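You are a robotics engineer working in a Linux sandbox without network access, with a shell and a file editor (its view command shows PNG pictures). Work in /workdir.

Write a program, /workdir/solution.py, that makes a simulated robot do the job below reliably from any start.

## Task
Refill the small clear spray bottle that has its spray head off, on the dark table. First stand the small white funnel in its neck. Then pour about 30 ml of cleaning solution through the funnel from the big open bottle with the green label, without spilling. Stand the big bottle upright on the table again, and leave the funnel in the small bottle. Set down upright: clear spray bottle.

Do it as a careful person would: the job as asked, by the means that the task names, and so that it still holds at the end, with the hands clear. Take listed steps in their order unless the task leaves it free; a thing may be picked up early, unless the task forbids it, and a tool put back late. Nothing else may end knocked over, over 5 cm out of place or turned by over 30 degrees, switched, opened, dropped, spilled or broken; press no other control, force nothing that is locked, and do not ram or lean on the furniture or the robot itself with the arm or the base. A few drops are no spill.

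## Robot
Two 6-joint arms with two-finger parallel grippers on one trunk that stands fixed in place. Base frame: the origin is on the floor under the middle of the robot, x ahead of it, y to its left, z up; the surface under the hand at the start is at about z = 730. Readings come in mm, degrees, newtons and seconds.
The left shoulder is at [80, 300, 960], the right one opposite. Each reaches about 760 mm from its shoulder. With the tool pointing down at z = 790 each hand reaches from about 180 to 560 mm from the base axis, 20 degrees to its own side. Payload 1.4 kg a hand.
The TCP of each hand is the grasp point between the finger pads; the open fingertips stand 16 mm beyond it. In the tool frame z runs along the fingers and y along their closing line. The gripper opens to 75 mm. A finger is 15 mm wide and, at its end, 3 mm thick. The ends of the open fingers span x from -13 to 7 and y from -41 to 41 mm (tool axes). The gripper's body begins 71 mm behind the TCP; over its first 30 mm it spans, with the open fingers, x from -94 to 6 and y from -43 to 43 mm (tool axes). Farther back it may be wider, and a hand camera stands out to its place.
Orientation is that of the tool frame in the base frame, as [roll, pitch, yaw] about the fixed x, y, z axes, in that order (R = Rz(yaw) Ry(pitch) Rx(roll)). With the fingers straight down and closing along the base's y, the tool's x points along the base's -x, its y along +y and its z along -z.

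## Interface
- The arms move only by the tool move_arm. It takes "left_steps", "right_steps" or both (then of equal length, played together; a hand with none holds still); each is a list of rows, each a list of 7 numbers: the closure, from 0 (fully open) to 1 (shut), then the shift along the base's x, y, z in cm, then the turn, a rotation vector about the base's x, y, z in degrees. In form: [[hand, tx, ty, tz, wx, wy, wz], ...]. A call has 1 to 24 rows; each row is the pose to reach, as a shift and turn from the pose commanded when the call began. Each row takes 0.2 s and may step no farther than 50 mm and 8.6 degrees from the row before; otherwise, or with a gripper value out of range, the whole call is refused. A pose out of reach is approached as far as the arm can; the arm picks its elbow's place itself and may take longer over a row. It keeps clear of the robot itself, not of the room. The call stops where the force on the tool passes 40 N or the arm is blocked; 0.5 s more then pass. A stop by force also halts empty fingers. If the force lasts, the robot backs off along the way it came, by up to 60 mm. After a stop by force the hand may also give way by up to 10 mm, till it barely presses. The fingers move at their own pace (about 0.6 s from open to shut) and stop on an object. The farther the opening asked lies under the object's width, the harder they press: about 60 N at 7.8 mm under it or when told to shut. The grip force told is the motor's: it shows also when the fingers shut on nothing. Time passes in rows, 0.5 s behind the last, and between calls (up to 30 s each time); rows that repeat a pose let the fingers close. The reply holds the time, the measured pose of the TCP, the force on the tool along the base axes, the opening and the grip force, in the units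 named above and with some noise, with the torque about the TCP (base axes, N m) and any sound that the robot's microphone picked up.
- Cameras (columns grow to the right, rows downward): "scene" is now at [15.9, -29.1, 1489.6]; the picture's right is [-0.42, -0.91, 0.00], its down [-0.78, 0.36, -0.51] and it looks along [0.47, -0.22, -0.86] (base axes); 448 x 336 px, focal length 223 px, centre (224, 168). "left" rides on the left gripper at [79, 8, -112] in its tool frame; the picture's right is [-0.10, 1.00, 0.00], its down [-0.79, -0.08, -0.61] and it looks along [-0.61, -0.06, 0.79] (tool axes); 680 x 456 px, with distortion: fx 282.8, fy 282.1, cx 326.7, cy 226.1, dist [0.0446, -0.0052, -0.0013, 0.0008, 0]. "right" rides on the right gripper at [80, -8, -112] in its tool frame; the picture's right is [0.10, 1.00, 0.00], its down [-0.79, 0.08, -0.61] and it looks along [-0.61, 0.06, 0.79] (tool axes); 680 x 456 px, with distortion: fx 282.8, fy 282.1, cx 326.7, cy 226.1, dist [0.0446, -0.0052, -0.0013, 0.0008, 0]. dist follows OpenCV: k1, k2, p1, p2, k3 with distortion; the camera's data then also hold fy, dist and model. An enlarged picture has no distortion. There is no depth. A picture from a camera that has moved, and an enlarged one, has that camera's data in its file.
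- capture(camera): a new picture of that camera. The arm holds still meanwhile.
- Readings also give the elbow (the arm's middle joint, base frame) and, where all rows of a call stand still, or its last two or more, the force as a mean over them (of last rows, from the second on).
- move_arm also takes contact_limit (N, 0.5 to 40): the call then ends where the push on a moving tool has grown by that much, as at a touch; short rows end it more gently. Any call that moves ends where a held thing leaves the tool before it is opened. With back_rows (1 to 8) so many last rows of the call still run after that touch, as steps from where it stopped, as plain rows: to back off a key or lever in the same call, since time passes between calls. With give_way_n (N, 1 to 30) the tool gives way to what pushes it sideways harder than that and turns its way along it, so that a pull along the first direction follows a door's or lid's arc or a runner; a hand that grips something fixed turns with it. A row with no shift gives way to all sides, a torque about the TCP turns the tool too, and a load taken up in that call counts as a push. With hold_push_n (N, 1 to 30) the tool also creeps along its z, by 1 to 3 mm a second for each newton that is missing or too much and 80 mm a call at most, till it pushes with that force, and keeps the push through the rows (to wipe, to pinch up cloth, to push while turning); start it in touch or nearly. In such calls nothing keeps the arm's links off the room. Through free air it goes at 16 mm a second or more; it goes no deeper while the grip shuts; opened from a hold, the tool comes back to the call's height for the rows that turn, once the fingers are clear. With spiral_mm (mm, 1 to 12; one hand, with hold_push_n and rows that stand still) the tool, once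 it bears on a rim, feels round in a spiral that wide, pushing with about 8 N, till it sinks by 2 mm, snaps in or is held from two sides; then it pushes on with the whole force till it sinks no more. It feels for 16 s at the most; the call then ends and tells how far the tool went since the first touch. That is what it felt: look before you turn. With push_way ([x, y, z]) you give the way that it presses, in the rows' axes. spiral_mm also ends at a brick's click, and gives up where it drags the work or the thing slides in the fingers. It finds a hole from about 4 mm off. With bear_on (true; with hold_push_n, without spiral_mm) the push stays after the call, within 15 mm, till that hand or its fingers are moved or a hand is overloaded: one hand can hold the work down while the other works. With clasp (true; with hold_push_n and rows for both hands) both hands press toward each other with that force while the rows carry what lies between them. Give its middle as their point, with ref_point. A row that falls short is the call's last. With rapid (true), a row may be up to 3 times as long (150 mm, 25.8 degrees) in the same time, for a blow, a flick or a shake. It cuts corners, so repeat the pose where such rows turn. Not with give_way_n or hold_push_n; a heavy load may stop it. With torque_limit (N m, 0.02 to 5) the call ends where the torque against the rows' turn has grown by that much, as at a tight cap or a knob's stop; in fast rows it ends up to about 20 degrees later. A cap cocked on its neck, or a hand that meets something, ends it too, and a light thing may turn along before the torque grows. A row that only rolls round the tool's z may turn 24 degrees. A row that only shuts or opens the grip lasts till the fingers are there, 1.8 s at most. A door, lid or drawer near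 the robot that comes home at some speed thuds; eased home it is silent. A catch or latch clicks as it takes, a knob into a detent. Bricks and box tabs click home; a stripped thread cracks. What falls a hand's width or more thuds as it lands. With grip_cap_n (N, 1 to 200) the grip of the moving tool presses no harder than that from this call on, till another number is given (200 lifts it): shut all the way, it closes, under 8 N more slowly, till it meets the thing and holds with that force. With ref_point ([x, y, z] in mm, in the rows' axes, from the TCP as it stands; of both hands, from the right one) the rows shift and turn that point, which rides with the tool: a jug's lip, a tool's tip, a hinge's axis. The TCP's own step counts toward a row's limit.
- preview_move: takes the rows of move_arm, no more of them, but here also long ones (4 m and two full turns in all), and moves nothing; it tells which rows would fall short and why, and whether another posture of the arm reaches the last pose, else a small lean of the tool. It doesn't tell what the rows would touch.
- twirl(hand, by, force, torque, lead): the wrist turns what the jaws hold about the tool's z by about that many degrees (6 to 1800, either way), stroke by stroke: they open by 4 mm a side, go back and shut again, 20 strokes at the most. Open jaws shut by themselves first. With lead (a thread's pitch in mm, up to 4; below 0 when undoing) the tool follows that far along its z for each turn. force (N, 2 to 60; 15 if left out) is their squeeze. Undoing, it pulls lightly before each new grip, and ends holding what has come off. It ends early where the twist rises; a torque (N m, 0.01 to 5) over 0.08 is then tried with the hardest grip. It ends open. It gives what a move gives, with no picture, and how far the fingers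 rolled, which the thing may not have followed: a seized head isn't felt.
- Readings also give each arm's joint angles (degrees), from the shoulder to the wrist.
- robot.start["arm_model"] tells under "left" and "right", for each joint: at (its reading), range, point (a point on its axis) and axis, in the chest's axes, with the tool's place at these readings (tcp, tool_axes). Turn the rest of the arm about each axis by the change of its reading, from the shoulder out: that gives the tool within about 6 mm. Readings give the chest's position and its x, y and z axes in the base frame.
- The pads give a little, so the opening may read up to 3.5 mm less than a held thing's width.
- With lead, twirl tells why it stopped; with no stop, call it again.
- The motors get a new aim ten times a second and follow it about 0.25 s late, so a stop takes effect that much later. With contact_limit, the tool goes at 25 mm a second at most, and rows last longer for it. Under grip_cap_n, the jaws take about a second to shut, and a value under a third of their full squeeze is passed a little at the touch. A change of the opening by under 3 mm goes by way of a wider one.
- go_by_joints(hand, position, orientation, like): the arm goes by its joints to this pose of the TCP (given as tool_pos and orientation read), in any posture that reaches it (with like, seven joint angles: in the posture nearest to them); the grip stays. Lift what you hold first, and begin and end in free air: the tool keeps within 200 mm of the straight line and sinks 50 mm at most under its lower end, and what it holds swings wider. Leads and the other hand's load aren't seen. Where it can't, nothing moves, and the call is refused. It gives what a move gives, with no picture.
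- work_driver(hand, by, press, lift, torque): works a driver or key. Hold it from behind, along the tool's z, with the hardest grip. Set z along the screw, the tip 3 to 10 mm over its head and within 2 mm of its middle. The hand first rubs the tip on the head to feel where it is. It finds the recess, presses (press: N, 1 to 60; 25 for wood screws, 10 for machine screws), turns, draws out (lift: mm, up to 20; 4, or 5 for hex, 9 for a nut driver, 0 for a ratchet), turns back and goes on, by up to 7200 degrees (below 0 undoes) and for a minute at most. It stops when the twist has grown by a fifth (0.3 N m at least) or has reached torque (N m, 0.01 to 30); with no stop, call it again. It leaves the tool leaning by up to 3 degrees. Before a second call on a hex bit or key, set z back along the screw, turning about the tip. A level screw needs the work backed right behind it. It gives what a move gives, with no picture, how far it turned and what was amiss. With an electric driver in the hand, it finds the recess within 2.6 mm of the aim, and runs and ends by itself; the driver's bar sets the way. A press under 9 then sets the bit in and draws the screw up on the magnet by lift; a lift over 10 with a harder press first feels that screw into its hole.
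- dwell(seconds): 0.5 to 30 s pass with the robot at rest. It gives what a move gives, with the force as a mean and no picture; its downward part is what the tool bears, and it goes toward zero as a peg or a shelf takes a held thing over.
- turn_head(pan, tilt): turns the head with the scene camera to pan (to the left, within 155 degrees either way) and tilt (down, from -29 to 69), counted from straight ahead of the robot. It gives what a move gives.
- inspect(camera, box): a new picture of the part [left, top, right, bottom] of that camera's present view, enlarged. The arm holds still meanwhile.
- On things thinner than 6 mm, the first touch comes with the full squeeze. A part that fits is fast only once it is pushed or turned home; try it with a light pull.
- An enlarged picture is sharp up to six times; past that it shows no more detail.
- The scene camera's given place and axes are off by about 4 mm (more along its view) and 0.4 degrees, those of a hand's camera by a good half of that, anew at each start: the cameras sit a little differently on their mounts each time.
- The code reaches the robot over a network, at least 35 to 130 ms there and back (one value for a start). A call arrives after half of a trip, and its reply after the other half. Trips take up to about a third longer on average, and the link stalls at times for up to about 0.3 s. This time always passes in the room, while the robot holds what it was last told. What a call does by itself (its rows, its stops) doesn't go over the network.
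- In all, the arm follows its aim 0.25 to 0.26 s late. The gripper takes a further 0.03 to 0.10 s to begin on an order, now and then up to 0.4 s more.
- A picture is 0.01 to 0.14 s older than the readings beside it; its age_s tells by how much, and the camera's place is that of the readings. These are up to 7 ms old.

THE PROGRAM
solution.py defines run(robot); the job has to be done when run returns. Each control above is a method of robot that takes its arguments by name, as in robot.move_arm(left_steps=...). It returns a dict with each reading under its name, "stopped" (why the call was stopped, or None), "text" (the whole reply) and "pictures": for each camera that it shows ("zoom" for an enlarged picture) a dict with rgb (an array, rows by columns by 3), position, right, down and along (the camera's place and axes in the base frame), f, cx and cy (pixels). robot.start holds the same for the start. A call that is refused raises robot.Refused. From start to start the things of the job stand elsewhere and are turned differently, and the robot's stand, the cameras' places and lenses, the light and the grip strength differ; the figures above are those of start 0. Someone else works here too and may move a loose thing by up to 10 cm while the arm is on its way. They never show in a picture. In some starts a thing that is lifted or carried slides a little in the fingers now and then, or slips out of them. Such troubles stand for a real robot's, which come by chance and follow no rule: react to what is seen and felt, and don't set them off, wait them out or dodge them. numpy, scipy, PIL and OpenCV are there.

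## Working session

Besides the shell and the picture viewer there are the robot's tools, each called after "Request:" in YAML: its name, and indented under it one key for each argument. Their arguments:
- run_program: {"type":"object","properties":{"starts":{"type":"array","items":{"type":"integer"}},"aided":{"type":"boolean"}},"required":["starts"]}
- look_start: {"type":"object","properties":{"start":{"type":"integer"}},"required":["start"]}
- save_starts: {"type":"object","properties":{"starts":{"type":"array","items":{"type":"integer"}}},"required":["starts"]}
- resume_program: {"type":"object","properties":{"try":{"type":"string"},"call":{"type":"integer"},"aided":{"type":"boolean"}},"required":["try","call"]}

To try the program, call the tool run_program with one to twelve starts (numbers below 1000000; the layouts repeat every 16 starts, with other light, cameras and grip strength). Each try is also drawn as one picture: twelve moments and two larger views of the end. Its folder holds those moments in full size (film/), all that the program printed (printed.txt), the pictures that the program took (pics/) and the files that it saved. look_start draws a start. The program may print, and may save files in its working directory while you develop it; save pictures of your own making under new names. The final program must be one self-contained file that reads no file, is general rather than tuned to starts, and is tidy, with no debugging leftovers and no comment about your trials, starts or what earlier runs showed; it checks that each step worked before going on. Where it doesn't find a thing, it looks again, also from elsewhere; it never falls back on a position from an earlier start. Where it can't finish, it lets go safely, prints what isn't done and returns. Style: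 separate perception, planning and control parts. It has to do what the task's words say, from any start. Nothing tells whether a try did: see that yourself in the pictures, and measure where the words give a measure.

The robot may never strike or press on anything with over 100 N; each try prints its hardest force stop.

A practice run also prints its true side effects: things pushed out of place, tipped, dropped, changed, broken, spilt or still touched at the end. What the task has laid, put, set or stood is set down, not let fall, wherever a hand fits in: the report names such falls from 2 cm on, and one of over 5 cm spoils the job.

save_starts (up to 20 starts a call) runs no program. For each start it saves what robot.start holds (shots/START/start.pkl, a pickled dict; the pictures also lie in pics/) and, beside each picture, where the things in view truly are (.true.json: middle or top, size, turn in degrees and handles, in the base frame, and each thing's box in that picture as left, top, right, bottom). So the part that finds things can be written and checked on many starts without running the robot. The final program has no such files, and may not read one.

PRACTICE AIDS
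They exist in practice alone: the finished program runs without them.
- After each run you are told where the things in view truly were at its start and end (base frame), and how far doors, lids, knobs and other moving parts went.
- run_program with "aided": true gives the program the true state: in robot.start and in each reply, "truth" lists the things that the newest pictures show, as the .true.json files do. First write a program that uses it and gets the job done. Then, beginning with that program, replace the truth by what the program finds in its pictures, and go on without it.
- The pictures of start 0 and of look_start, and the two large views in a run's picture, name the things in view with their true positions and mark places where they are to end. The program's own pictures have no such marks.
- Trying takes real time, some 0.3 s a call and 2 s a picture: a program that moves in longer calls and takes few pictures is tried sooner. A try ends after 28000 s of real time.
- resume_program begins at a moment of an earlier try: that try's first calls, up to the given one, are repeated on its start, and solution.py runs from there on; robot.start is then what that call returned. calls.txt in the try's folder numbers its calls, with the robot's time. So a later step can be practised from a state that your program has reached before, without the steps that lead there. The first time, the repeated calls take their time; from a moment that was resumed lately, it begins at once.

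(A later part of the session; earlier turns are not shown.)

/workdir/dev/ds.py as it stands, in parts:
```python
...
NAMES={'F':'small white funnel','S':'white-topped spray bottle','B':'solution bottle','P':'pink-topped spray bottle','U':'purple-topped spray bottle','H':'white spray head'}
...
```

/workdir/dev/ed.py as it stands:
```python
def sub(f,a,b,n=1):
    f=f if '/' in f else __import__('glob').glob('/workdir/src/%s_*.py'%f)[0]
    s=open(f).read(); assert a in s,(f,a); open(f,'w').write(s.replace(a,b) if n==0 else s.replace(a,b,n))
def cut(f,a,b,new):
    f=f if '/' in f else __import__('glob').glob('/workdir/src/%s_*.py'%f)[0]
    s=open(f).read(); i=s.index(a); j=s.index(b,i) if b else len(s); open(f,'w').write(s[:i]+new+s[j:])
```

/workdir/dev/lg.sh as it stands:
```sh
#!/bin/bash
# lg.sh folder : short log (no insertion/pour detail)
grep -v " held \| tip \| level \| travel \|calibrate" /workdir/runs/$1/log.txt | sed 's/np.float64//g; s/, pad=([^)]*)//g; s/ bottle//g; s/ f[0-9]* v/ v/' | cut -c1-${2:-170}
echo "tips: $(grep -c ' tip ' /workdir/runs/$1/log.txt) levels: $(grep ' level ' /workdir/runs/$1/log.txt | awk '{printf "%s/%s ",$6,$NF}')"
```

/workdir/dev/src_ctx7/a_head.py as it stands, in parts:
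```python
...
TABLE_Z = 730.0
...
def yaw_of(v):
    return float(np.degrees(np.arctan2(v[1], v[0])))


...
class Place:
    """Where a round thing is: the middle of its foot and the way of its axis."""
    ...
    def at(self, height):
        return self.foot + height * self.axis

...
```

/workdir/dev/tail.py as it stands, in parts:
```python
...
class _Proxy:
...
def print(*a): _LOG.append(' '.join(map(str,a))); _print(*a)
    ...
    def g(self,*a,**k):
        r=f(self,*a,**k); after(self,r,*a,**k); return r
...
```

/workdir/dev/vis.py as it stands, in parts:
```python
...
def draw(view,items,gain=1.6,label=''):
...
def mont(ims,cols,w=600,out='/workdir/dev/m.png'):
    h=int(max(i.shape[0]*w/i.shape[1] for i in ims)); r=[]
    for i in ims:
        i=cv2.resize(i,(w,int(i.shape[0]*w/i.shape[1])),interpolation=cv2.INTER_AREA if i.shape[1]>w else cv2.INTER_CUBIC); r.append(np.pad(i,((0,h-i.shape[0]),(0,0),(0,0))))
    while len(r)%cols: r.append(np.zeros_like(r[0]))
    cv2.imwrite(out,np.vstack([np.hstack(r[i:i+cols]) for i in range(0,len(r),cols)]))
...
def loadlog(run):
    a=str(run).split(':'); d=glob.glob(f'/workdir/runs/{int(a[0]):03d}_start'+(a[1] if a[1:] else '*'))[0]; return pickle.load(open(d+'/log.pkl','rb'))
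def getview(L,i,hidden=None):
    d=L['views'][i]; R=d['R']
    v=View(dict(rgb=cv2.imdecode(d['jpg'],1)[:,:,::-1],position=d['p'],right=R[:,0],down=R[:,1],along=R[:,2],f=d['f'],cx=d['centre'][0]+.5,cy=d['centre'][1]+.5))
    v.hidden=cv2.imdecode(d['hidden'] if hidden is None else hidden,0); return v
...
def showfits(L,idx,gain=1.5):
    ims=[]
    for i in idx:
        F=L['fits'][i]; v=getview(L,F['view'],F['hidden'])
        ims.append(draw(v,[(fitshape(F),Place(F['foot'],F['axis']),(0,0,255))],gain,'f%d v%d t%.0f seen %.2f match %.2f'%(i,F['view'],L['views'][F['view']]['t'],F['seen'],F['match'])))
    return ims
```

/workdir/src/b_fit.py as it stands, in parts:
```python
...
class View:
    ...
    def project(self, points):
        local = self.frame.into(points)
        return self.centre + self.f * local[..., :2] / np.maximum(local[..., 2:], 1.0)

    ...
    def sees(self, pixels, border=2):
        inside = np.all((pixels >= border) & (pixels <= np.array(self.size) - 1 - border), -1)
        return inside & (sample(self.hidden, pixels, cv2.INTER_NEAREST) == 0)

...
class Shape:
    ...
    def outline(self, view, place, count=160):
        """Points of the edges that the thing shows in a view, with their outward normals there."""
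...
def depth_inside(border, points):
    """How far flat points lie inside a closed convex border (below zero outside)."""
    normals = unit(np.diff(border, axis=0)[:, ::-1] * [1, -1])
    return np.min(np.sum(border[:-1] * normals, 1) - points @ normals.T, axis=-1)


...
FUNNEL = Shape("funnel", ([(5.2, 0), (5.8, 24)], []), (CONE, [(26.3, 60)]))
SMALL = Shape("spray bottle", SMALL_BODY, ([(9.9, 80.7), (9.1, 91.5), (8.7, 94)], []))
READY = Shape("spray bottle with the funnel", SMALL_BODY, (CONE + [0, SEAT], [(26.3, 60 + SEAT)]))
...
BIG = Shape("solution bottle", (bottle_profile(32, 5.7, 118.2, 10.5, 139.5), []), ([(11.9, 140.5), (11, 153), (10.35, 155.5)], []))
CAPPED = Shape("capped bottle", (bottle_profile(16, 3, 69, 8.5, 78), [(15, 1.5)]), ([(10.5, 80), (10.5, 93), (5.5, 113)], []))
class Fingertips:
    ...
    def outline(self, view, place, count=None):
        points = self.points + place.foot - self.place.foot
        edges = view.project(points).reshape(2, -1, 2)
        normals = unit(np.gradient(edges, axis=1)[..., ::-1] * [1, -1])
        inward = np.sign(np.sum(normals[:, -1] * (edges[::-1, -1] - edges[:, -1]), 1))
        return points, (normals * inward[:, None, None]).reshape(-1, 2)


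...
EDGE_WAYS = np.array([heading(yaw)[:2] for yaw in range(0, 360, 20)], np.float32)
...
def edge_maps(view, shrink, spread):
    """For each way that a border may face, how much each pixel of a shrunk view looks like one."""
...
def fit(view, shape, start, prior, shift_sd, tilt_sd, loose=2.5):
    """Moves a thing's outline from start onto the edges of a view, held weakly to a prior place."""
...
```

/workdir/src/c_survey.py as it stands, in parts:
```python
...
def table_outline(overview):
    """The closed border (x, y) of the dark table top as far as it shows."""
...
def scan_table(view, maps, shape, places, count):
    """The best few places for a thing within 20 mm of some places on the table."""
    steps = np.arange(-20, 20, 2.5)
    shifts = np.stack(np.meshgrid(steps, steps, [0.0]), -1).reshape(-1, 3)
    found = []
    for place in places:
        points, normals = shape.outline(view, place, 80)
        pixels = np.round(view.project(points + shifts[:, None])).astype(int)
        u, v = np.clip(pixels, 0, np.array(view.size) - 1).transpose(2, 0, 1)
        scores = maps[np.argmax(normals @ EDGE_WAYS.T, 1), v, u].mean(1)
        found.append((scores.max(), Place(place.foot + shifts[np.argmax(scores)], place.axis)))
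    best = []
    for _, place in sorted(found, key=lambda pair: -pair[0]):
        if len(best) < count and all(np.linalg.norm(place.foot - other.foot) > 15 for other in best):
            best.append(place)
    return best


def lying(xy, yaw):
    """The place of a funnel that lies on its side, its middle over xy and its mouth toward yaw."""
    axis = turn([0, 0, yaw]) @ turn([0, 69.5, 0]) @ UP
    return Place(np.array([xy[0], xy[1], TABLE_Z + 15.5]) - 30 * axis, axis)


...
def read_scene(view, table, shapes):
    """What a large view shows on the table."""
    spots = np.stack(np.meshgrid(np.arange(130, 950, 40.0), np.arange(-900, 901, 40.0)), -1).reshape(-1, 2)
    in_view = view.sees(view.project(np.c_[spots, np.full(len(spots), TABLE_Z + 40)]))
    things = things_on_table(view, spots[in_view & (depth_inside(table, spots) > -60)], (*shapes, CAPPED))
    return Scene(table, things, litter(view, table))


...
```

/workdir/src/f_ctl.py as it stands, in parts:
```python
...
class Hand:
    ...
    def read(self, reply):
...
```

View /workdir/dev/m.png

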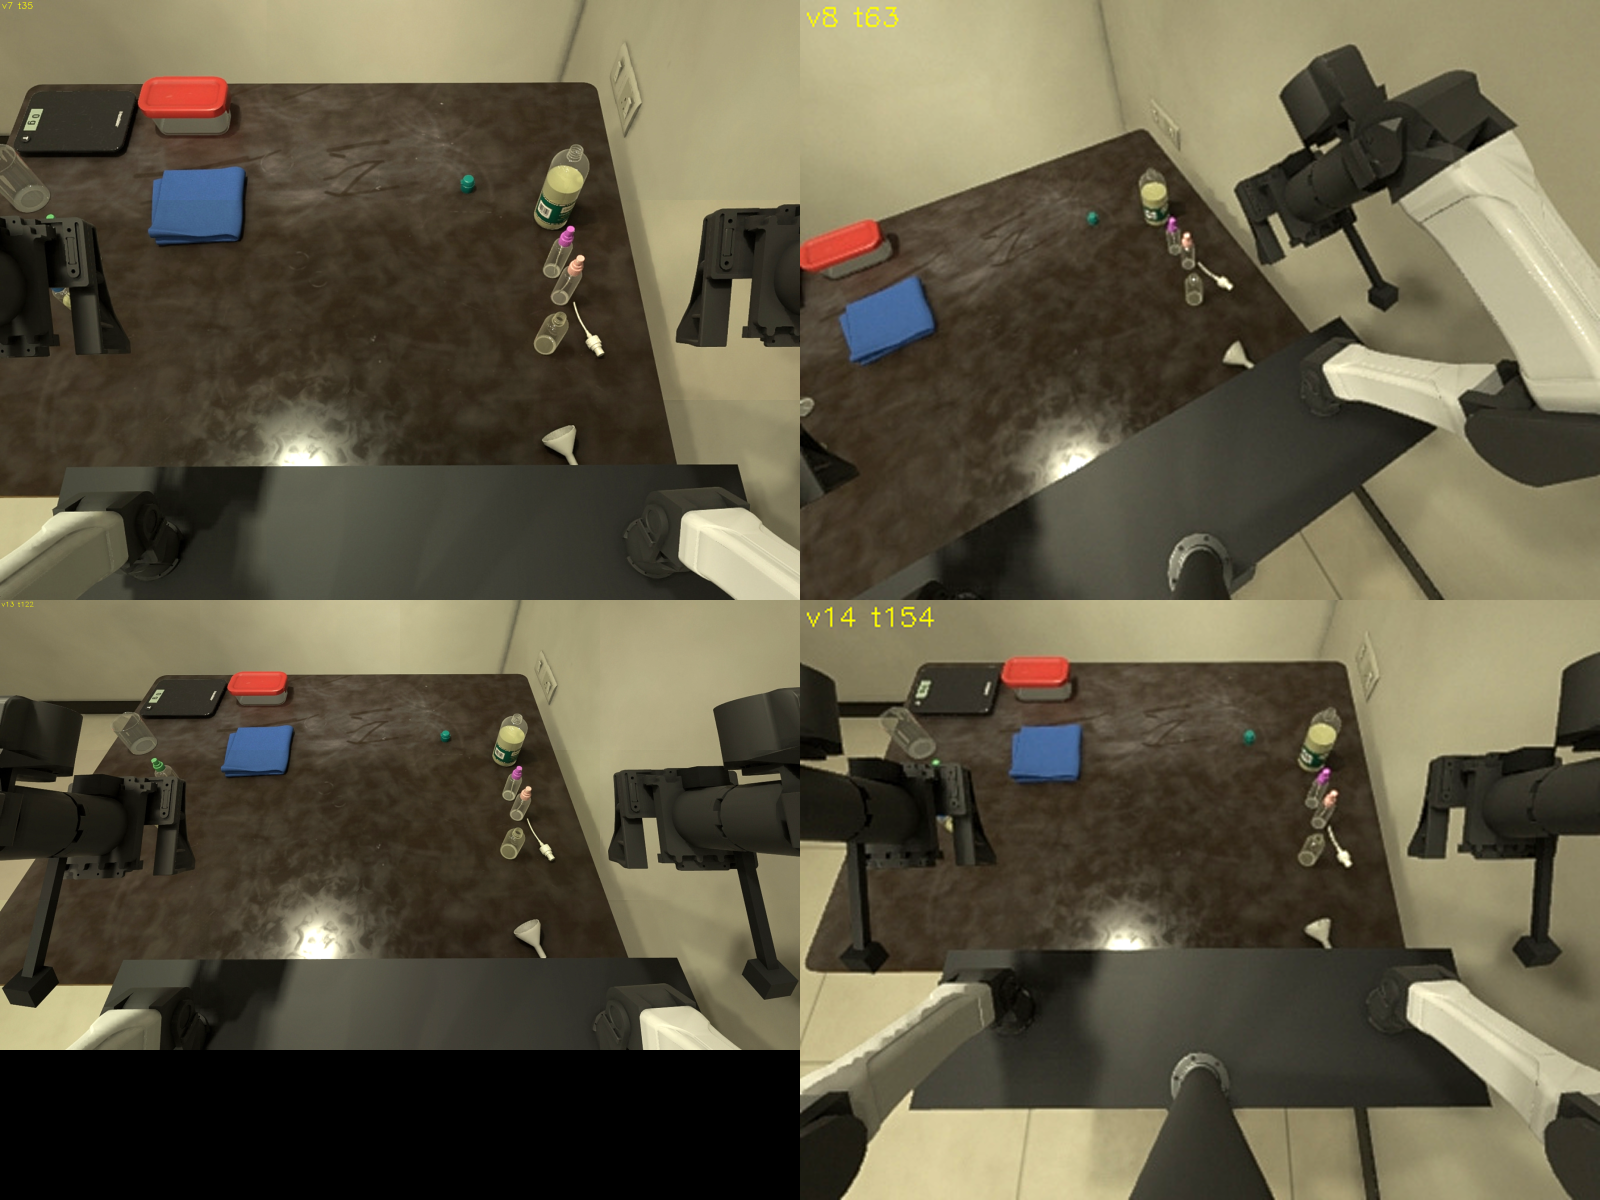

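```bash
cd /workdir; dev/lg.sh 033_start84 | tail -32; dev/lg.sh 033_start95 | head -24;  grep " tip " runs/033_start95/log.txt | awk '{$2=$3="";print}' | cut -c1-130 | head -60
```

```text
 46.8 #23 v7 sight right funnel [348.4  -1.1 731.1] [0.2 0.5] s1.00 m0.95 F[348, -4, 760] t0
 90.0 #69 v23 survey [('solution', [784.0, -276.0]), ('capped', [586.0, -219.0]), ('capped', [530.0, -228.0]), ('spray with the funnel', [491.0, -319.0])]
 90.0 #69 v23 plan ['right', '10 Grip(yaw=(5), pitch=17, height=108)', '26 Pour(yaw=(-45), skew=-15)', '23 (array([491. ,  75.4, 913.6]),)']
112.3 #72 v24 sight left spray with the funnel [ 490.  -325.2  731.5] [2.6 0.9] s1.00 m0.76 (rigid 0.63 cone 0.74 body 0.76) S[494, -319, 777] t0
117.5 #74 v25 sight right solution [ 789.6 -278.4  730.2] [0.5 0. ] s1.00 m0.76 B[787, -275, 808] t0
121.9 #76 v26 sight right solution [ 788.5 -271.6  731.6] [ 1.  -0.5] s0.42 m0.80 B[787, -275, 808] t0
123.8 #78 v27 sight right solution [ 791.3 -270.4  732. ] [-0.6 -1.2] s0.57 m0.70 B[787, -275, 808] t0
125.8 #80 v28 sight right solution [ 786.3 -271.4  731.5] [ 0.9 -0.4] s0.62 m0.83 B[787, -275, 808] t0
128.1 #82 v29 sight right solution [ 785.2 -271.2  733.7] [ 2.9 -0.5] s0.61 m0.67 B[787, -275, 808] t0
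130.3 #84 v30 sight right solution [ 784.9 -271.4  733.7] [ 3.  -0.5] s0.60 m0.61 B[787, -275, 808] t0
135.8 #88 v31    go err [ -2.    0.  -17.5] [ 0.1  1.4 -0. ]
138.0 #89 v31    go err [ 0.1 -0.4 -7.2] [-0.1  0.7 -0. ]
156.0 #101 v37 rim [ 493.6 -319.9  858. ] [0.1 0.4] F[494, -319, 828] t2 centre-rim [-63.1  63.1  23.4]
156.0 #102 v38 sight left spray with the funnel [ 491.  -318.   734.7] [2.7 0.1] s1.00 m0.90 (rigid 0.70 cone 0.90 body 0.81) S[494, -319, 777] t0
Trouble: the spray has been moved.
181.1 #109 v39    go err [-20.9  -1.6   5.6] [-0.2 -0.7 -0. ]
183.2 #111 v40    go err [-22.4  -1.3   6.1] [ 0.1 -0.1  0. ]
185.3 #112 v40    go err [-22.   -1.3   6.2] [ 0.1  0.  -0. ]
208.8 #130 v42 survey [('solution', [756.0, -276.0]), ('capped', [586.0, -219.0]), ('capped', [530.0, -228.0]), ('spray with the funnel', [491.0, -319.0])]
208.8 #130 v42 plan ['right', '21 Grip(yaw=(20), pitch=25, height=78)', '23 Pour(yaw=(-30), skew=-28)', '25 (array([395. ,  38.9, 967.2]),)']
233.4 #132 v43 sight left spray with the funnel [ 490.9 -321.   736.6] [2.  1.3] s1.00 m0.94 (rigid 0.78 cone 0.94 body 0.75) S[494, -319, 777] t0
238.5 #134 v44 sight right solution [ 761.1 -277.4  729.1] [0.5 0.2] s1.00 m0.77 B[759, -275, 808] t0
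242.0 #136 v45 sight right solution [ 758.6 -272.9  730.9] [1.5 0.3] s0.61 m0.73 B[759, -275, 808] t0
244.0 #138 v46 sight right solution [ 758.2 -273.1  731.9] [2.6 0.7] s0.76 m0.72 B[759, -275, 808] t0
246.2 #140 v47 sight right solution [ 759.4 -272.1  732.1] [1.7 0.2] s0.86 m0.81 B[759, -275, 808] t0
248.5 #142 v48 sight right solution [ 759.5 -272.   731.6] [1.2 0. ] s0.68 m0.89 B[759, -275, 808] t0
257.7 #147 v49    go err [ -5.6  -0.9 -19.5] [ 0.2  2.1 -0.1]
278.0 #160 v55 rim [ 493.7 -317.7  857. ] [0.4 0.4] F[494, -319, 828] t2 centre-rim [-75.3  44.6  28.7]
278.0 #161 v56 sight left spray with the funnel [ 491.6 -320.1  736.7] [2.3 0.7] s1.00 m0.81 (rigid 0.74 cone 0.81 body 0.77) S[494, -319, 777] t0
351.5 #236 v92 survey [('solution', [759.0, -274.0]), ('capped', [586.0, -219.0]), ('capped', [530.0, -228.0]), ('spray with the funnel', [490.0, -319.0])]
Done: the funnel stands in the spray, which holds about 30 ml.
tips: 13 levels: 0.0/t71 0.0/t71 0.0/t72 0.0/t74 0.0/t75 0.0/t75 0.0/t76 0.0/t77 0.0/t78 0.0/t79 7.0/t80 9.75/t81 16.75/t82 23.0/t82 28.75/t83 33.0/t74 
  6.2 #13 v2 survey [('solution', [745.0, -255.0]), ('spray', [413.0, -360.0]), ('capped', [586.0, -329.0]), ('capped', [642.0, -320.0]), ('funnel', [378.0, -206.0])]
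  6.2 #13 v2 plan ['right', '27 Grip(yaw=(15), pitch=70, height=57.0)', '28 -15']
 41.4 #17 v4 sight right funnel [ 378.  -195.4  735.8] [-1.1 -2.8] s1.00 m0.98 F[373, -209, 760] t0
Trouble: the funnel isn't where it was.
 48.6 #32 v8 survey [('funnel', [277.0, -118.0]), ('solution', [745.0, -255.0]), ('spray', [413.0, -360.0]), ('capped', [586.0, -329.0]), ('capped', [642.0, -320.0])]
 48.6 #32 v8 plan ['right', '8 Grip(yaw=(-41.72140575249694), pitch=55, height=57.0)', '28 -15']
 82.2 #34 v9 sight right funnel [ 278.5 -114.4  735. ] [ 38. -38.] s1.00 m0.97 F[293, -139, 746] t69
 84.5 #36 v10 sight right funnel [ 276.1 -114.3  736.2] [ 38.2 -37.8] s1.00 m0.96 F[293, -139, 746] t69
 86.2 #38 v11 sight right funnel [ 275.4 -114.5  736.2] [ 38.3 -37.7] s1.00 m0.94 F[293, -139, 746] t69
 87.7 #40 v12 sight right funnel [ 275.1 -114.5  736.1] [ 38.2 -37.9] s1.00 m0.95 F[293, -139, 746] t69
 88.9 #42 v13 sight right funnel [ 276.  -115.8  736.3] [ 38.1 -38. ] s1.00 m0.96 F[293, -139, 746] t69
Trouble: the funnel won't go into the neck.
145.8 #105 v38 survey [('solution', [745.0, -255.0]), ('spray', [414.0, -360.0]), ('capped', [586.0, -329.0]), ('capped', [642.0, -320.0])]
185.3 #144 v52 survey [('solution', [745.0, -255.0]), ('capped', [586.0, -329.0]), ('capped', [642.0, -320.0]), ('spray with the funnel', [414.0, -360.0])]
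185.3 #144 v52 plan ['right', '21 Grip(yaw=(0), pitch=25, height=100)', '26 Pour(yaw=(-105), skew=-15)', '23 (array([312.1,  21.2, 913.6]),)']
210.8 #147 v54 sight left spray with the funnel [ 413.3 -398.5  786. ] [-4.7  5.2] s1.00 m0.91 (rigid 0.91 cone 0.58 body 0.54) S[410, -364, 777] t0
216.4 #149 v55 sight right solution [ 746.8 -253.5  733.4] [-2.7 -3. ] s1.00 m0.54 B[740, -258, 808] t0
220.2 #151 v56 sight right solution [ 742.3 -252.1  744.9] [-1.1 -3.9] s0.47 m0.78 B[740, -258, 808] t0
221.7 #153 v57 sight right solution [ 740.6 -253.7  744.9] [-0.5 -3.5] s0.66 m0.76 B[740, -258, 808] t0
223.6 #155 v58 sight right solution [ 740.1 -255.5  744. ] [-1.  -3.3] s0.69 m0.69 B[740, -258, 808] t0
225.3 #157 v59 sight right solution [ 744.8 -254.4  743.9] [-3.1 -4.3] s0.58 m0.62 B[740, -258, 808] t0
233.4 #162 v60    go err [ -3.2   0.3 -12.9] [0.2 1.3 0.1]
255.7 #175 v66 rim [ 412.5 -364.9  863.3] [-2.9 -1.4] F[410, -364, 828] t1 centre-rim [20.4 84.  31.9]
255.7 #176 v67 sight left spray with the funnel [ 414.3 -399.6  786.1] [-5.1  5.9] s0.89 m0.75 (rigid 0.68 cone 0.67 body 0.75) S[410, -364, 777] t0
102.3   v15 tip [ 2.7 3.9 29.5] a1.6 small [ 416.6 -360.3 737.6] [-1.8 -1.9] s0.35 m1.00 S[409, -364, 777] t0
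104.4   v16 tip [ 3.5 1.2 23.5] a3.0 small [ 416.7 -360.2 738.9] [-1.7 -2.2] s0.34 m1.00 S[409, -364, 777] t0
106.0   v17 tip [ 0.7 2.3 15.6] a0.1 small [ 416.4 -360.5 738.4] [-1.7 -2.1] s0.37 m0.98 S[409, -364, 777] t0
107.5   v18 tip [ 1.3 0.5 11.7] a1.1 small [ 416.3 -361.3 738.2] [-1.8 -2. ] s0.38 m1.00 S[409, -364, 777] t0
109.1   v19 tip [0.7 0.4 8. ] a0.6 small [ 418.5 -361.9 738.6] [-3.8 -1.7] s0.44 m0.92 S[409, -364, 777] t0
110.7   v20 tip [-3.9 1.4 10.1] a-4.2 small [ 414.7 -360.5 738.9] [-0.3 -2.4] s0.39 m0.96 S[409, -364, 777] t0
112.3   v21 tip [-1.1 0.8 6.4] a-1.2 small [ 414.1 -360.8 738. ] [-0.2 -2.4] s0.38 m1.00 S[409, -364, 777] t0
113.9   v22 tip [1.1 0.2 5.5] a1.0 small [ 416.3 -361.4 738.2] [-2.1 -2. ] s0.42 m0.98 S[409, -364, 777] t0
115.7   v23 tip [ 0.9 0.1 11.4] a0.9 small [ 416.3 -361. 738.9] [-1.8 -2.1] s0.38 m1.00 S[409, -364, 777] t0
117.3   v24 tip [ 2.9 -0.5 12.9] a2.9 small [ 416.2 -360.8 738.8] [-1.7 -2.1] s0.37 m1.00 S[409, -364, 777] t0
118.8   v25 tip [-0. 0.2 7.3] a-0.1 small [ 416.5 -360.8 739.2] [-2.1 -2. ] s0.40 m1.00 S[409, -364, 777] t0
120.4   v26 tip [-0.4 0.2 5.2] a-0.5 small [ 418.5 -361.4 739.2] [-3.8 -1.7] s0.51 m0.89 S[409, -364, 777] t0
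122.2   v27 tip [-2.1 0.5 9.9] a-2.1 small [ 416.9 -361.2 739. ] [-2.2 -2. ] s0.42 m1.00 S[409, -364, 777] t0
123.9   v28 tip [ 1.4 -0.3 7.2] a1.4 small [ 418.6 -361.3 738.7] [-3.7 -1.6] s0.42 m0.93 S[409, -364, 777] t0
125.6   v29 tip [ 1.4 -0.4 4.9] a1.4 small [ 418.6 -361.5 738.9] [-3.8 -1.6] s0.47 m0.91 S[409, -364, 777] t0
127.4   v30 tip [-0.5 0.1 9.3] a-0.5 small [ 417.1 -361.3 739.1] [-2.2 -2. ] s0.40 m0.98 S[409, -364, 777] t0
129.0   v31 tip [ 0.7 -0.5 9.3] a0.8 small [ 416.1 -360.7 739. ] [-1.8 -2.1] s0.37 m0.98 S[409, -364, 777] t0
130.7   v32 tip [-2.2 0.2 6.3] a-2.2 small [ 416.9 -359.6 739.1] [-2.1 -1.9] s0.45 m0.98 S[409, -364, 777] t0
132.4   v33 tip [-2.4 3.5 3. ] a-3.1 small [ 416.3 -359.9 738.4] [-2. -2.] s0.50 m0.99 S[409, -364, 777] t0
134.0   v34 tip [-2.1 5. 0.7] a-3.2 small [ 415.8 -360.6 738.3] [-1.6 -1.8] s0.50 m0.94 S[409, -364, 777] t0
135.7   v35 tip [-1.1 4.8 0.4] a-2.2 small [ 417.2 -361.1 739.2] [-1.3 -1.6] s0.47 m0.90 S[411, -364, 778] t2
137.3   v36 tip [-1.4 5. 0.7] a-2.5 small [ 415.6 -361.8 739.5] [ 2.5 -2.8] s0.36 m0.96 S[413, -365, 778] t4
157.2   v39 tip [ 0.6 6.5 21.2] a2.3 small [ 413.7 -363. 737.8] [-1. -1.4] s0.36 m1.00 S[410, -364, 777] t0
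159.0   v40 tip [ 1.1 0.4 19.4] a1.2 small [ 413.5 -364. 738.9] [-0.9 -1.2] s0.36 m1.00 S[410, -364, 777] t0
160.7   v41 tip [ 0.1 0.1 13.1] a0.1 small [ 412.8 -364.5 738.4] [-0.8 -1.2] s0.38 m0.96 S[410, -364, 777] t0
162.3   v42 tip [-1.5 0.7 7.6] a-1.3 small [ 413.5 -364.4 738.2] [-1.4 -1.3] s0.42 m0.98 S[410, -364, 777] t0
163.9   v43 tip [-0.4 0.4 4.4] a-0.3 small [ 413.2 -364.1 738.3] [-1.4 -1.4] s0.41 m0.98 S[410, -364, 777] t0
165.6   v44 tip [0.5 0. 2.6] a0.5 small [ 413.5 -364.1 738.4] [-1.4 -1.4] s0.44 m0.98 S[410, -364, 777] t0
167.2   v45 tip [-0.5 0.4 -0.3] a-0.4 small [ 413.3 -364.6 738.3] [-1.5 -1.3] s0.50 m0.98 S[410, -364, 777] t0
168.7   v46 tip [-0.6 0.4 -1.4] a-0.5 small [ 413.2 -364.6 738.4] [-1.4 -1.3] s0.52 m0.99 S[410, -364, 777] t0
170.4   v47 tip [-0.6 0.3 -4.5] a-0.5 small [ 413. -364.6 738.2] [-1.5 -1.3] s0.55 m0.97 S[410, -364, 777] t0
172.1   v48 tip [ 0.4 -0. -10.4] a0.4 small [ 413. -365. 738.2] [-1.4 -1.3] s0.60 m0.96 S[410, -364, 777] t0
173.7   v49 tip [ -0.6 0.2 -17.7] a-0.6 small [ 412.6 -365.2 738. ] [-1.5 -1.3] s0.66 m0.95 S[410, -364, 777] t0
175.4   v50 tip [ -0.1 -0.1 -24.6] a-0.1 small [ 412.9 -363.3 738.1] [-1.5 -1.4] s0.70 m0.90 S[410, -364, 777] t0
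```

```bash
cd /workdir; cat > dev/t30.py <<'E'
exec(open('/workdir/dev/vis.py').read())
L=loadlog('33:81')
for F in L['fits']:
    if F['view']==7 and F['shape']=='funnel': print(F['foot'],F['axis'],round(F['seen'],2),round(F['match'],2))
idx=[i for i,F in enumerate(L['fits']) if F['view']==7 and F['shape']=='funnel']
v=getview(L,7); im=draw(v,[(FUNNEL,Place(L['fits'][i]['foot'],L['fits'][i]['axis']),(0,0,255)) for i in idx[-7:]],1.2)
u=v.project(np.array([213,-254,746.])).astype(int); a=im[u[1]-90:u[1]+70,u[0]-120:u[0]+120]
L=loadlog('33:95'); g=lambda vv:[i for i,F in enumerate(L['fits']) if F['view']==vv and F['shape']=='spray bottle']
for vv in (18,19,26): print([(L['fits'][i]['axis'][:2]*57.3,round(L['fits'][i]['match'],2)) for i in g(vv)])
mont([a]+showfits(L,[g(18)[-1],g(19)[-1],g(26)[-1]],2.0),2,700)
E
python3 dev/t30.py
```

```text
[ 637.36 -260.51  729.69] [-0.   -0.01  1.  ] 1.0 0.44
[ 659.19 -281.18  730.34] [-0.   -0.01  1.  ] 1.0 0.41
[ 672.53 -274.19  729.67] [-0.01 -0.01  1.  ] 1.0 0.45
[ 709.07 -277.23  736.77] [-0.95 -0.1   0.3 ] 1.0 0.51
[ 701.54 -308.98  737.96] [-0.73  0.64  0.26] 1.0 0.42
[ 617.2  -311.83  734.06] [0.84 0.39 0.38] 1.0 0.52
[ 676.9  -254.08  733.84] [-0.47 -0.8   0.37] 1.0 0.45
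[ 702.59 -263.02  734.27] [-0.88 -0.28  0.38] 1.0 0.4
[ 675.54 -316.82  735.5 ] [-0.15  0.93  0.32] 1.0 0.46
[ 616.93 -309.9   733.73] [0.84 0.38 0.38] 0.75 0.49
[(array([-3.79, -1.67]), 0.92), (array([-3.79, -1.67]), 0.92), (array([-3.79, -1.67]), 0.92)]
[(array([-3.86, -1.66]), 0.9), (array([-3.86, -1.65]), 0.9), (array([-0.3 , -2.36]), 0.96)]
[(array([-3.81, -1.7 ]), 0.91), (array([-3.82, -1.7 ]), 0.91), (array([-2.21, -2.  ]), 1.0)]
```

View /workdir/dev/m.png

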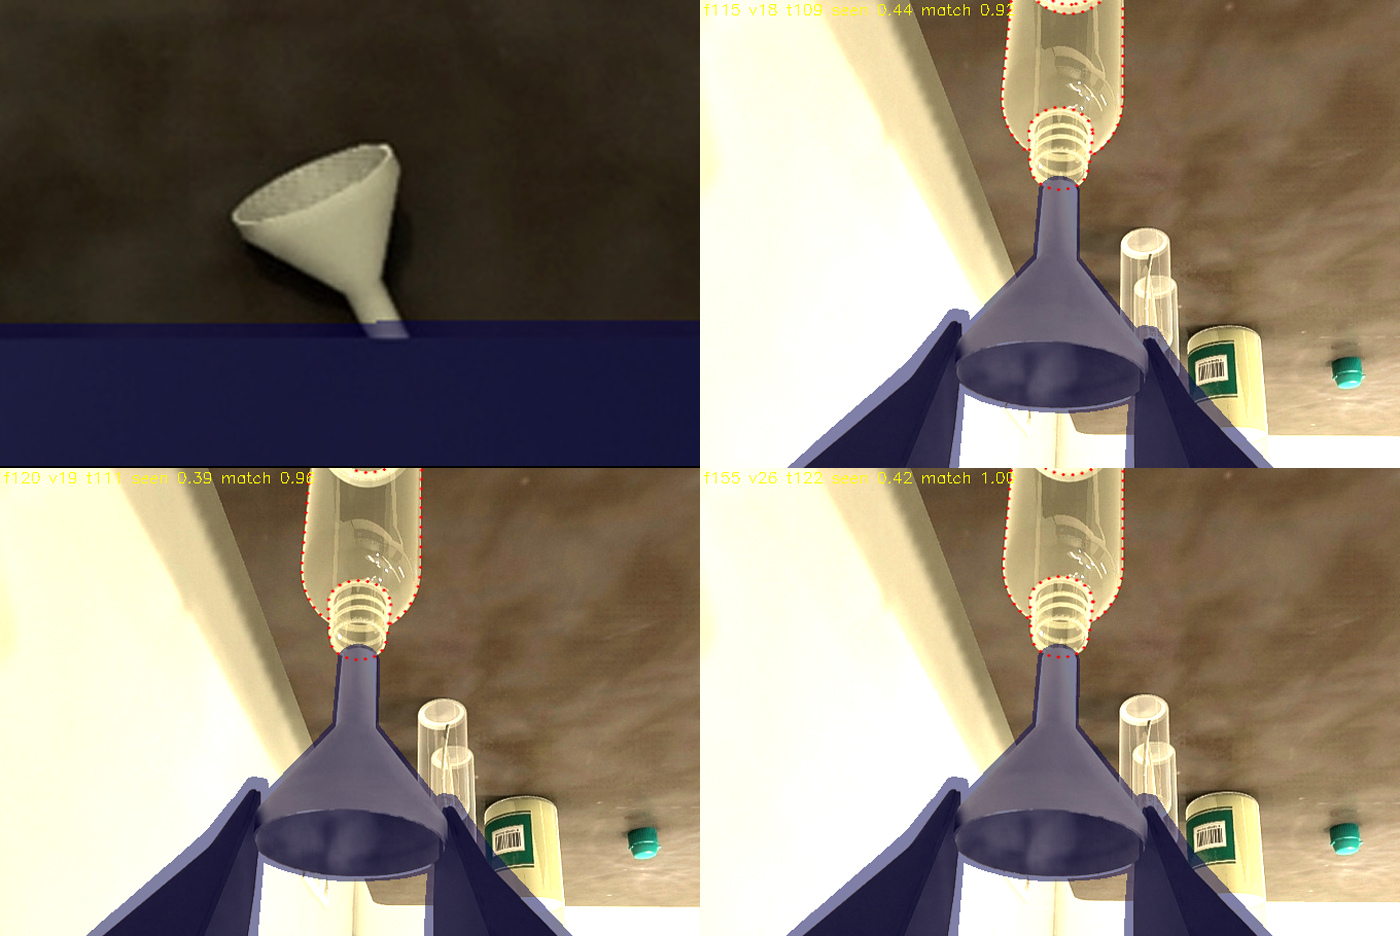

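```bash
cd /workdir; cat > dev/t30.py <<'E'
exec(open('/workdir/dev/vis.py').read())
L=loadlog('33:81'); table=table_outline(getview(L,0)); print(table)
view=getview(L,7); view.hidden[:]=getview(L,7,[F for F in L['fits'] if F['view']==7][0]['hidden']).hidden
spots = np.stack(np.meshgrid(np.arange(130, 950, 40.0), np.arange(-900, 901, 40.0)), -1).reshape(-1, 2)
in_view = view.sees(view.project(np.c_[spots, np.full(len(spots), TABLE_Z + 40)]))
S=spots[in_view & (depth_inside(table, spots) > -60)]
print(S[np.linalg.norm(S-[213,-254],axis=1)<60])
maps=edge_maps(view,1.0,3)
for p in scan_table(view,maps,FUNNEL,[lying(s,y) for s in S[np.linalg.norm(S-[213,-254],axis=1)<60] for y in range(0,360,20)],3)+scan_table(view,maps,FUNNEL,[lying(s,y) for s in S[np.linalg.norm(S-[680,-280],axis=1)<60] for y in range(0,360,20)],3):
    P,N=FUNNEL.outline(view,p,80); u=np.round(view.project(P)).astype(int); s=fit(view,FUNNEL,p,p,[5,5,2],8,3.0)
    print(p.at(30),yaw_of(p.axis),maps[np.argmax(N@EDGE_WAYS.T,1),u[:,1],u[:,0]].mean(),s.match,s.seen)
E
python3 dev/t30.py
```

```text
[[1040.58 -399.22]
 [1034.83  794.43]
 [1005.54  807.09]
 [ 880.54  811.93]
 [ 802.97  803.79]
 [ 334.78  689.42]
 [ 280.15  665.02]
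 [ 159.98  584.98]
 [ 149.03  571.03]
 [ 203.47 -412.05]
 [ 214.98 -425.54]
 [1011.09 -420.94]
 [1040.58 -399.22]]
[[ 210. -300.]
 [ 250. -300.]
 [ 210. -260.]
 [ 250. -260.]
 [ 210. -220.]
 [ 250. -220.]]
[ 212.5 -252.5  745.5] 20.0 0.7320549 0.9536452293395996 0.873015873015873
[ 230.  -235.   745.5] -100.0 0.74310815 0.39744237065315247 1.0
[ 240.  -260.   745.5] 140.0 0.6751414 0.43342164158821106 1.0
[ 677.5 -282.5  745.5] 180.0 0.88127744 0.5371531248092651 1.0
[ 677.5 -287.5  745.5] 140.0 0.8809359 0.5185269117355347 1.0
[ 645.  -300.   745.5] 20.0 0.86917216 0.4963729679584503 1.0
```

```bash
cd /workdir; cat dev/t18.py dev/t10.py dev/ds.py; for r in runs/02[1-8]_* runs/033_*; do [ -f $r/log.txt ] && grep -H "funnel isn't where" $r/log.txt | head -1; done
```

```text
# lying funnel planner test
__name__='x'; exec(open('/workdir/dev/t12.py').read())
rng=np.random.default_rng(int(os.environ.get('S',0)))
for n in [int(a) for a in sys.argv[1:]] or sorted(SC):
    sc,sp,park=setup(n); f=sc.place_of(FUNNEL)
    for k in range(int(os.environ.get('K',2))):
        while True:
            xy=f.foot[:2]+rng.uniform(30,100)*heading(rng.uniform(0,360))[:2]
            if is_free(sc.without(FUNNEL),xy,40) and depth_inside(sc.table,xy)>30 and xy[0]>190: break
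        yaw=rng.uniform(-180,180); s2=sc.including(FUNNEL,lying(xy,yaw)); sp2={s:replace(sp[s],scene=s2) for s in sp}
        t0=time.time(); p=plan_seating(sp2,EYE)
        if p: o='%s %s %s'%(p[0],g(p[1]),g(p[2]))
        else:
            p=plan_funnel_shift(sp2,EYE); o='SHIFT %s %s %.0f %s'%(p[0],g(p[1]),p[2].score,p[2].how) if p else 'NONE'
        print(n,xy.round(),'yaw %.0f'%yaw,o,'%.0fs'%(time.time()-t0),flush=True)
exec(open('/workdir/dev/ds.py').read())
out={}
for r in DS:
    L,o,v,T=dataset(r); t0=time.time()
    sc=read_scene(v,table_outline(o),(FUNNEL,SMALL,READY,BIG)); o_=[]
    for sh,pl in sc.things:
        d={k:np.linalg.norm(t[:2]-pl.foot[:2]) for k,t in T.items()}; k=min(d,key=d.get)
        o_.append('%s:%s%3.0f'%(sh.name[:3]+sh.name[-1],k if d[k]<40 else '-',min(d[k],99)))
    print(r,len(sc.litter),'%.1fs'%(time.time()-t0),' | '.join(o_))
    out[int(r[3:])%16]=dict(table=sc.table,things=[(s.name,p.foot) for s,p in sc.things],litter=sc.litter,start=L['start'])
pickle.dump(out,open('/workdir/dev/scenes.pkl','wb'))
exec(open('/workdir/dev/vis.py').read())
import copy
DS=['14:16','14:17','14:19']+['15:%d'%n for n in (18,20,21,22,23,24,25,26,27,28,30,31)]
NAMES={'F':'small white funnel','S':'white-topped spray bottle','B':'solution bottle','P':'pink-topped spray bottle','U':'purple-topped spray bottle','H':'white spray head'}
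def dataset(r):
    L=loadlog(r); o=getview(L,0); p=getview(L,1); rows=[]
    for y in range(0,p.size[1],336):
        rows.append([])
        for x in range(0,p.size[0],448):
            t=copy.copy(p); t._tones={}; t.rgb=p.rgb[y:y+336,x:x+448]; t.size=(448,336); t.centre=p.centre-[x,y]; rows[-1].append(t)
    v=joined(rows,o); v.hidden=p.hidden
    T={k:np.array(L['truth'][n]['centre']) for k,n in NAMES.items() if n in L['truth']}
    return L,o,v,T
runs/021_start43/log.txt:Trouble: the funnel isn't where it was.
runs/027_start59/log.txt:Trouble: the funnel isn't where it was.
runs/027_start73/log.txt:Trouble: the funnel isn't where it was.
runs/028_start66/log.txt:Trouble: the funnel isn't where it was.
runs/033_start81/log.txt:Trouble: the funnel isn't where it was.
runs/033_start85/log.txt:Trouble: the funnel isn't where it was.
runs/033_start95/log.txt:Trouble: the funnel isn't where it was.
```

```bash
cd /workdir; cp -r src dev/src_ctx8; python3 - <<'E'
exec(open('dev/ed.py').read())
sub('c','''        scores = maps[np.argmax(normals @ EDGE_WAYS.T, 1), v, u].mean(1)
''','''        ways = np.argmax(normals @ EDGE_WAYS.T, 1)
        crosswise = sum(maps[(ways + aside) % len(EDGE_WAYS), v, u] for aside in (-5, 5))  # high in any busy pattern
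        scores = np.mean(maps[ways, v, u] - 0.25 * crosswise, 1)
''')
E
cat > dev/t31.py <<'E'
# survey on real views with a lying funnel + synthetic ones
exec(open('/workdir/dev/ds.py').read())
def pano(r,i):
    L=loadlog(r); v=getview(L,i,[F for F in L['fits'] if F['view']==i][0]['hidden']); T=[F for F in L['fits'] if F['view']==i][0]['truth']
    return L,v,table_outline(getview(L,0)),T
if 'real' in sys.argv:
  for r in ('21:43','27:59','27:73','28:66','33:81','33:85','33:95'):
    L=loadlog(r); big=[i for i,d in enumerate(L['views']) if d['cam']=='scene' and d['f']>600]
    for i in big[1:(4 if r=='33:81' else 2)]:
        L,v,table,T=pano(r,i); t0=time.time(); sc=read_scene(v,table,(FUNNEL,SMALL,READY,BIG))
        print(r,i,[(s.name[:8],p.at(30)[:2].round().tolist(),round(p.axis[2],1)) for s,p in sc.things if s is not CAPPED],T.get(NAMES['F'],{}).get('centre'),'%.0fs'%(time.time()-t0),flush=True)
E
python3 dev/t31.py real & python3 dev/t10.py; wait
```

```text
21:43 7 [('spray bo', [567.0, -75.0], np.float64(1.0)), ('funnel', [656.0, -29.0], np.float64(0.4)), ('solution', [759.0, -224.0], np.float64(1.0))] [652.0, -37.0, 746.0] 32s
27:59 7 [('spray bo', [563.0, -87.0], np.float64(1.0)), ('solution', [753.0, -236.0], np.float64(1.0)), ('funnel', [685.0, -9.0], np.float64(0.4))] [684.0, -6.0, 746.0] 35s
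27:73 7 [('spray bo', [481.0, -197.0], np.float64(1.0)), ('funnel', [244.0, -99.0], np.float64(0.4)), ('solution', [695.0, -336.0], np.float64(1.0))] [243.0, -96.0, 746.0] 38s
28:66 7 [('spray bo', [421.0, -78.0], np.float64(1.0)), ('funnel', [359.0, 78.0], np.float64(0.4)), ('solution', [778.0, -282.0], np.float64(1.0))] [359.0, 79.0, 746.0] 32s
33:81 7 [('solution', [676.0, -284.0], np.float64(1.0)), ('spray bo', [401.0, -244.0], np.float64(1.0)), ('funnel', [212.0, -254.0], np.float64(0.4))] [213.0, -254.0, 746.0] 34s
33:81 9 [('solution', [675.0, -283.0], np.float64(1.0)), ('spray bo', [401.0, -243.0], np.float64(1.0)), ('funnel', [211.0, -253.0], np.float64(0.4))] [213.0, -254.0, 746.0] 32s
14:16 211 34.1s spre:S  4 | sole:B  4 | cape:U  6 | cape:P  5 | funl:F  4
14:17 230 31.7s sole:B  8 | spre:S  7 | cape:P  7 | cape:U  8 | funl:F  7
14:19 18 6.3s sole:B  7 | cape:U  7 | spre:S  6 | cape:P  6 | funl:F  7
15:18 218 11.0s spre:S  3 | sole:B  3 | cape:P  4 | funl:F  4 | cape:U  4
15:20 223 12.7s cape:U  3 | sole:B  4 | spre:S  4 | cape:P  3 | funl:F  2
15:21 226 11.1s spre:S  5 | cape:P  6 | cape:U  5 | funl:F  5 | sole:B  6
15:22 231 11.4s funl:F  7 | spre:S  8 | sole:B  9 | cape:U  8 | cape:P  9
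15:23 287 11.2s sole:B 12 | spre:S  9 | cape:U 12 | cape:P 11 | funl:F  7
15:24 234 10.2s spre:S  4 | sole:B  3 | funl:F  5 | cape:P  4 | cape:U  5
15:25 228 12.0s spre:S  3 | cape:U  4 | cape:P  4 | funl:F  1 | sole:B  3
15:26 221 10.6s cape:P  2 | spre:S  3 | cape:- 57 | sole:B  2 | funl:F  3
15:27 207 12.3s sole:B  4 | spre:S  2 | funl:F  3 | cape:P  4 | cape:U  5
15:28 19 7.0s spre:S  6 | sole:B 10 | cape:U  8 | cape:P  7 | funl:F  9
15:30 222 11.8s sole:B  3 | cape:U  5 | spre:S  4 | cape:P  5 | funl:F  2
15:31 223 10.1s sole:B  6 | spre:S  5 | cape:P  6 | cape:U  6 | funl:F  5
33:81 11 [('solution', [677.0, -285.0], np.float64(1.0)), ('spray bo', [402.0, -245.0], np.float64(1.0))] [213.0, -254.0, 746.0] 39s
33:85 7 [('funnel', [302.0, -179.0], np.float64(0.4)), ('spray bo', [471.0, -336.0], np.float64(1.0)), ('solution', [692.0, -351.0], np.float64(1.0))] [299.0, -179.0, 746.0] 42s
33:95 7 [('funnel', [298.0, -137.0], np.float64(0.4)), ('solution', [746.0, -255.0], np.float64(1.0)), ('spray bo', [413.0, -360.0], np.float64(1.0))] [293.0, -139.0, 746.0] 46s
```

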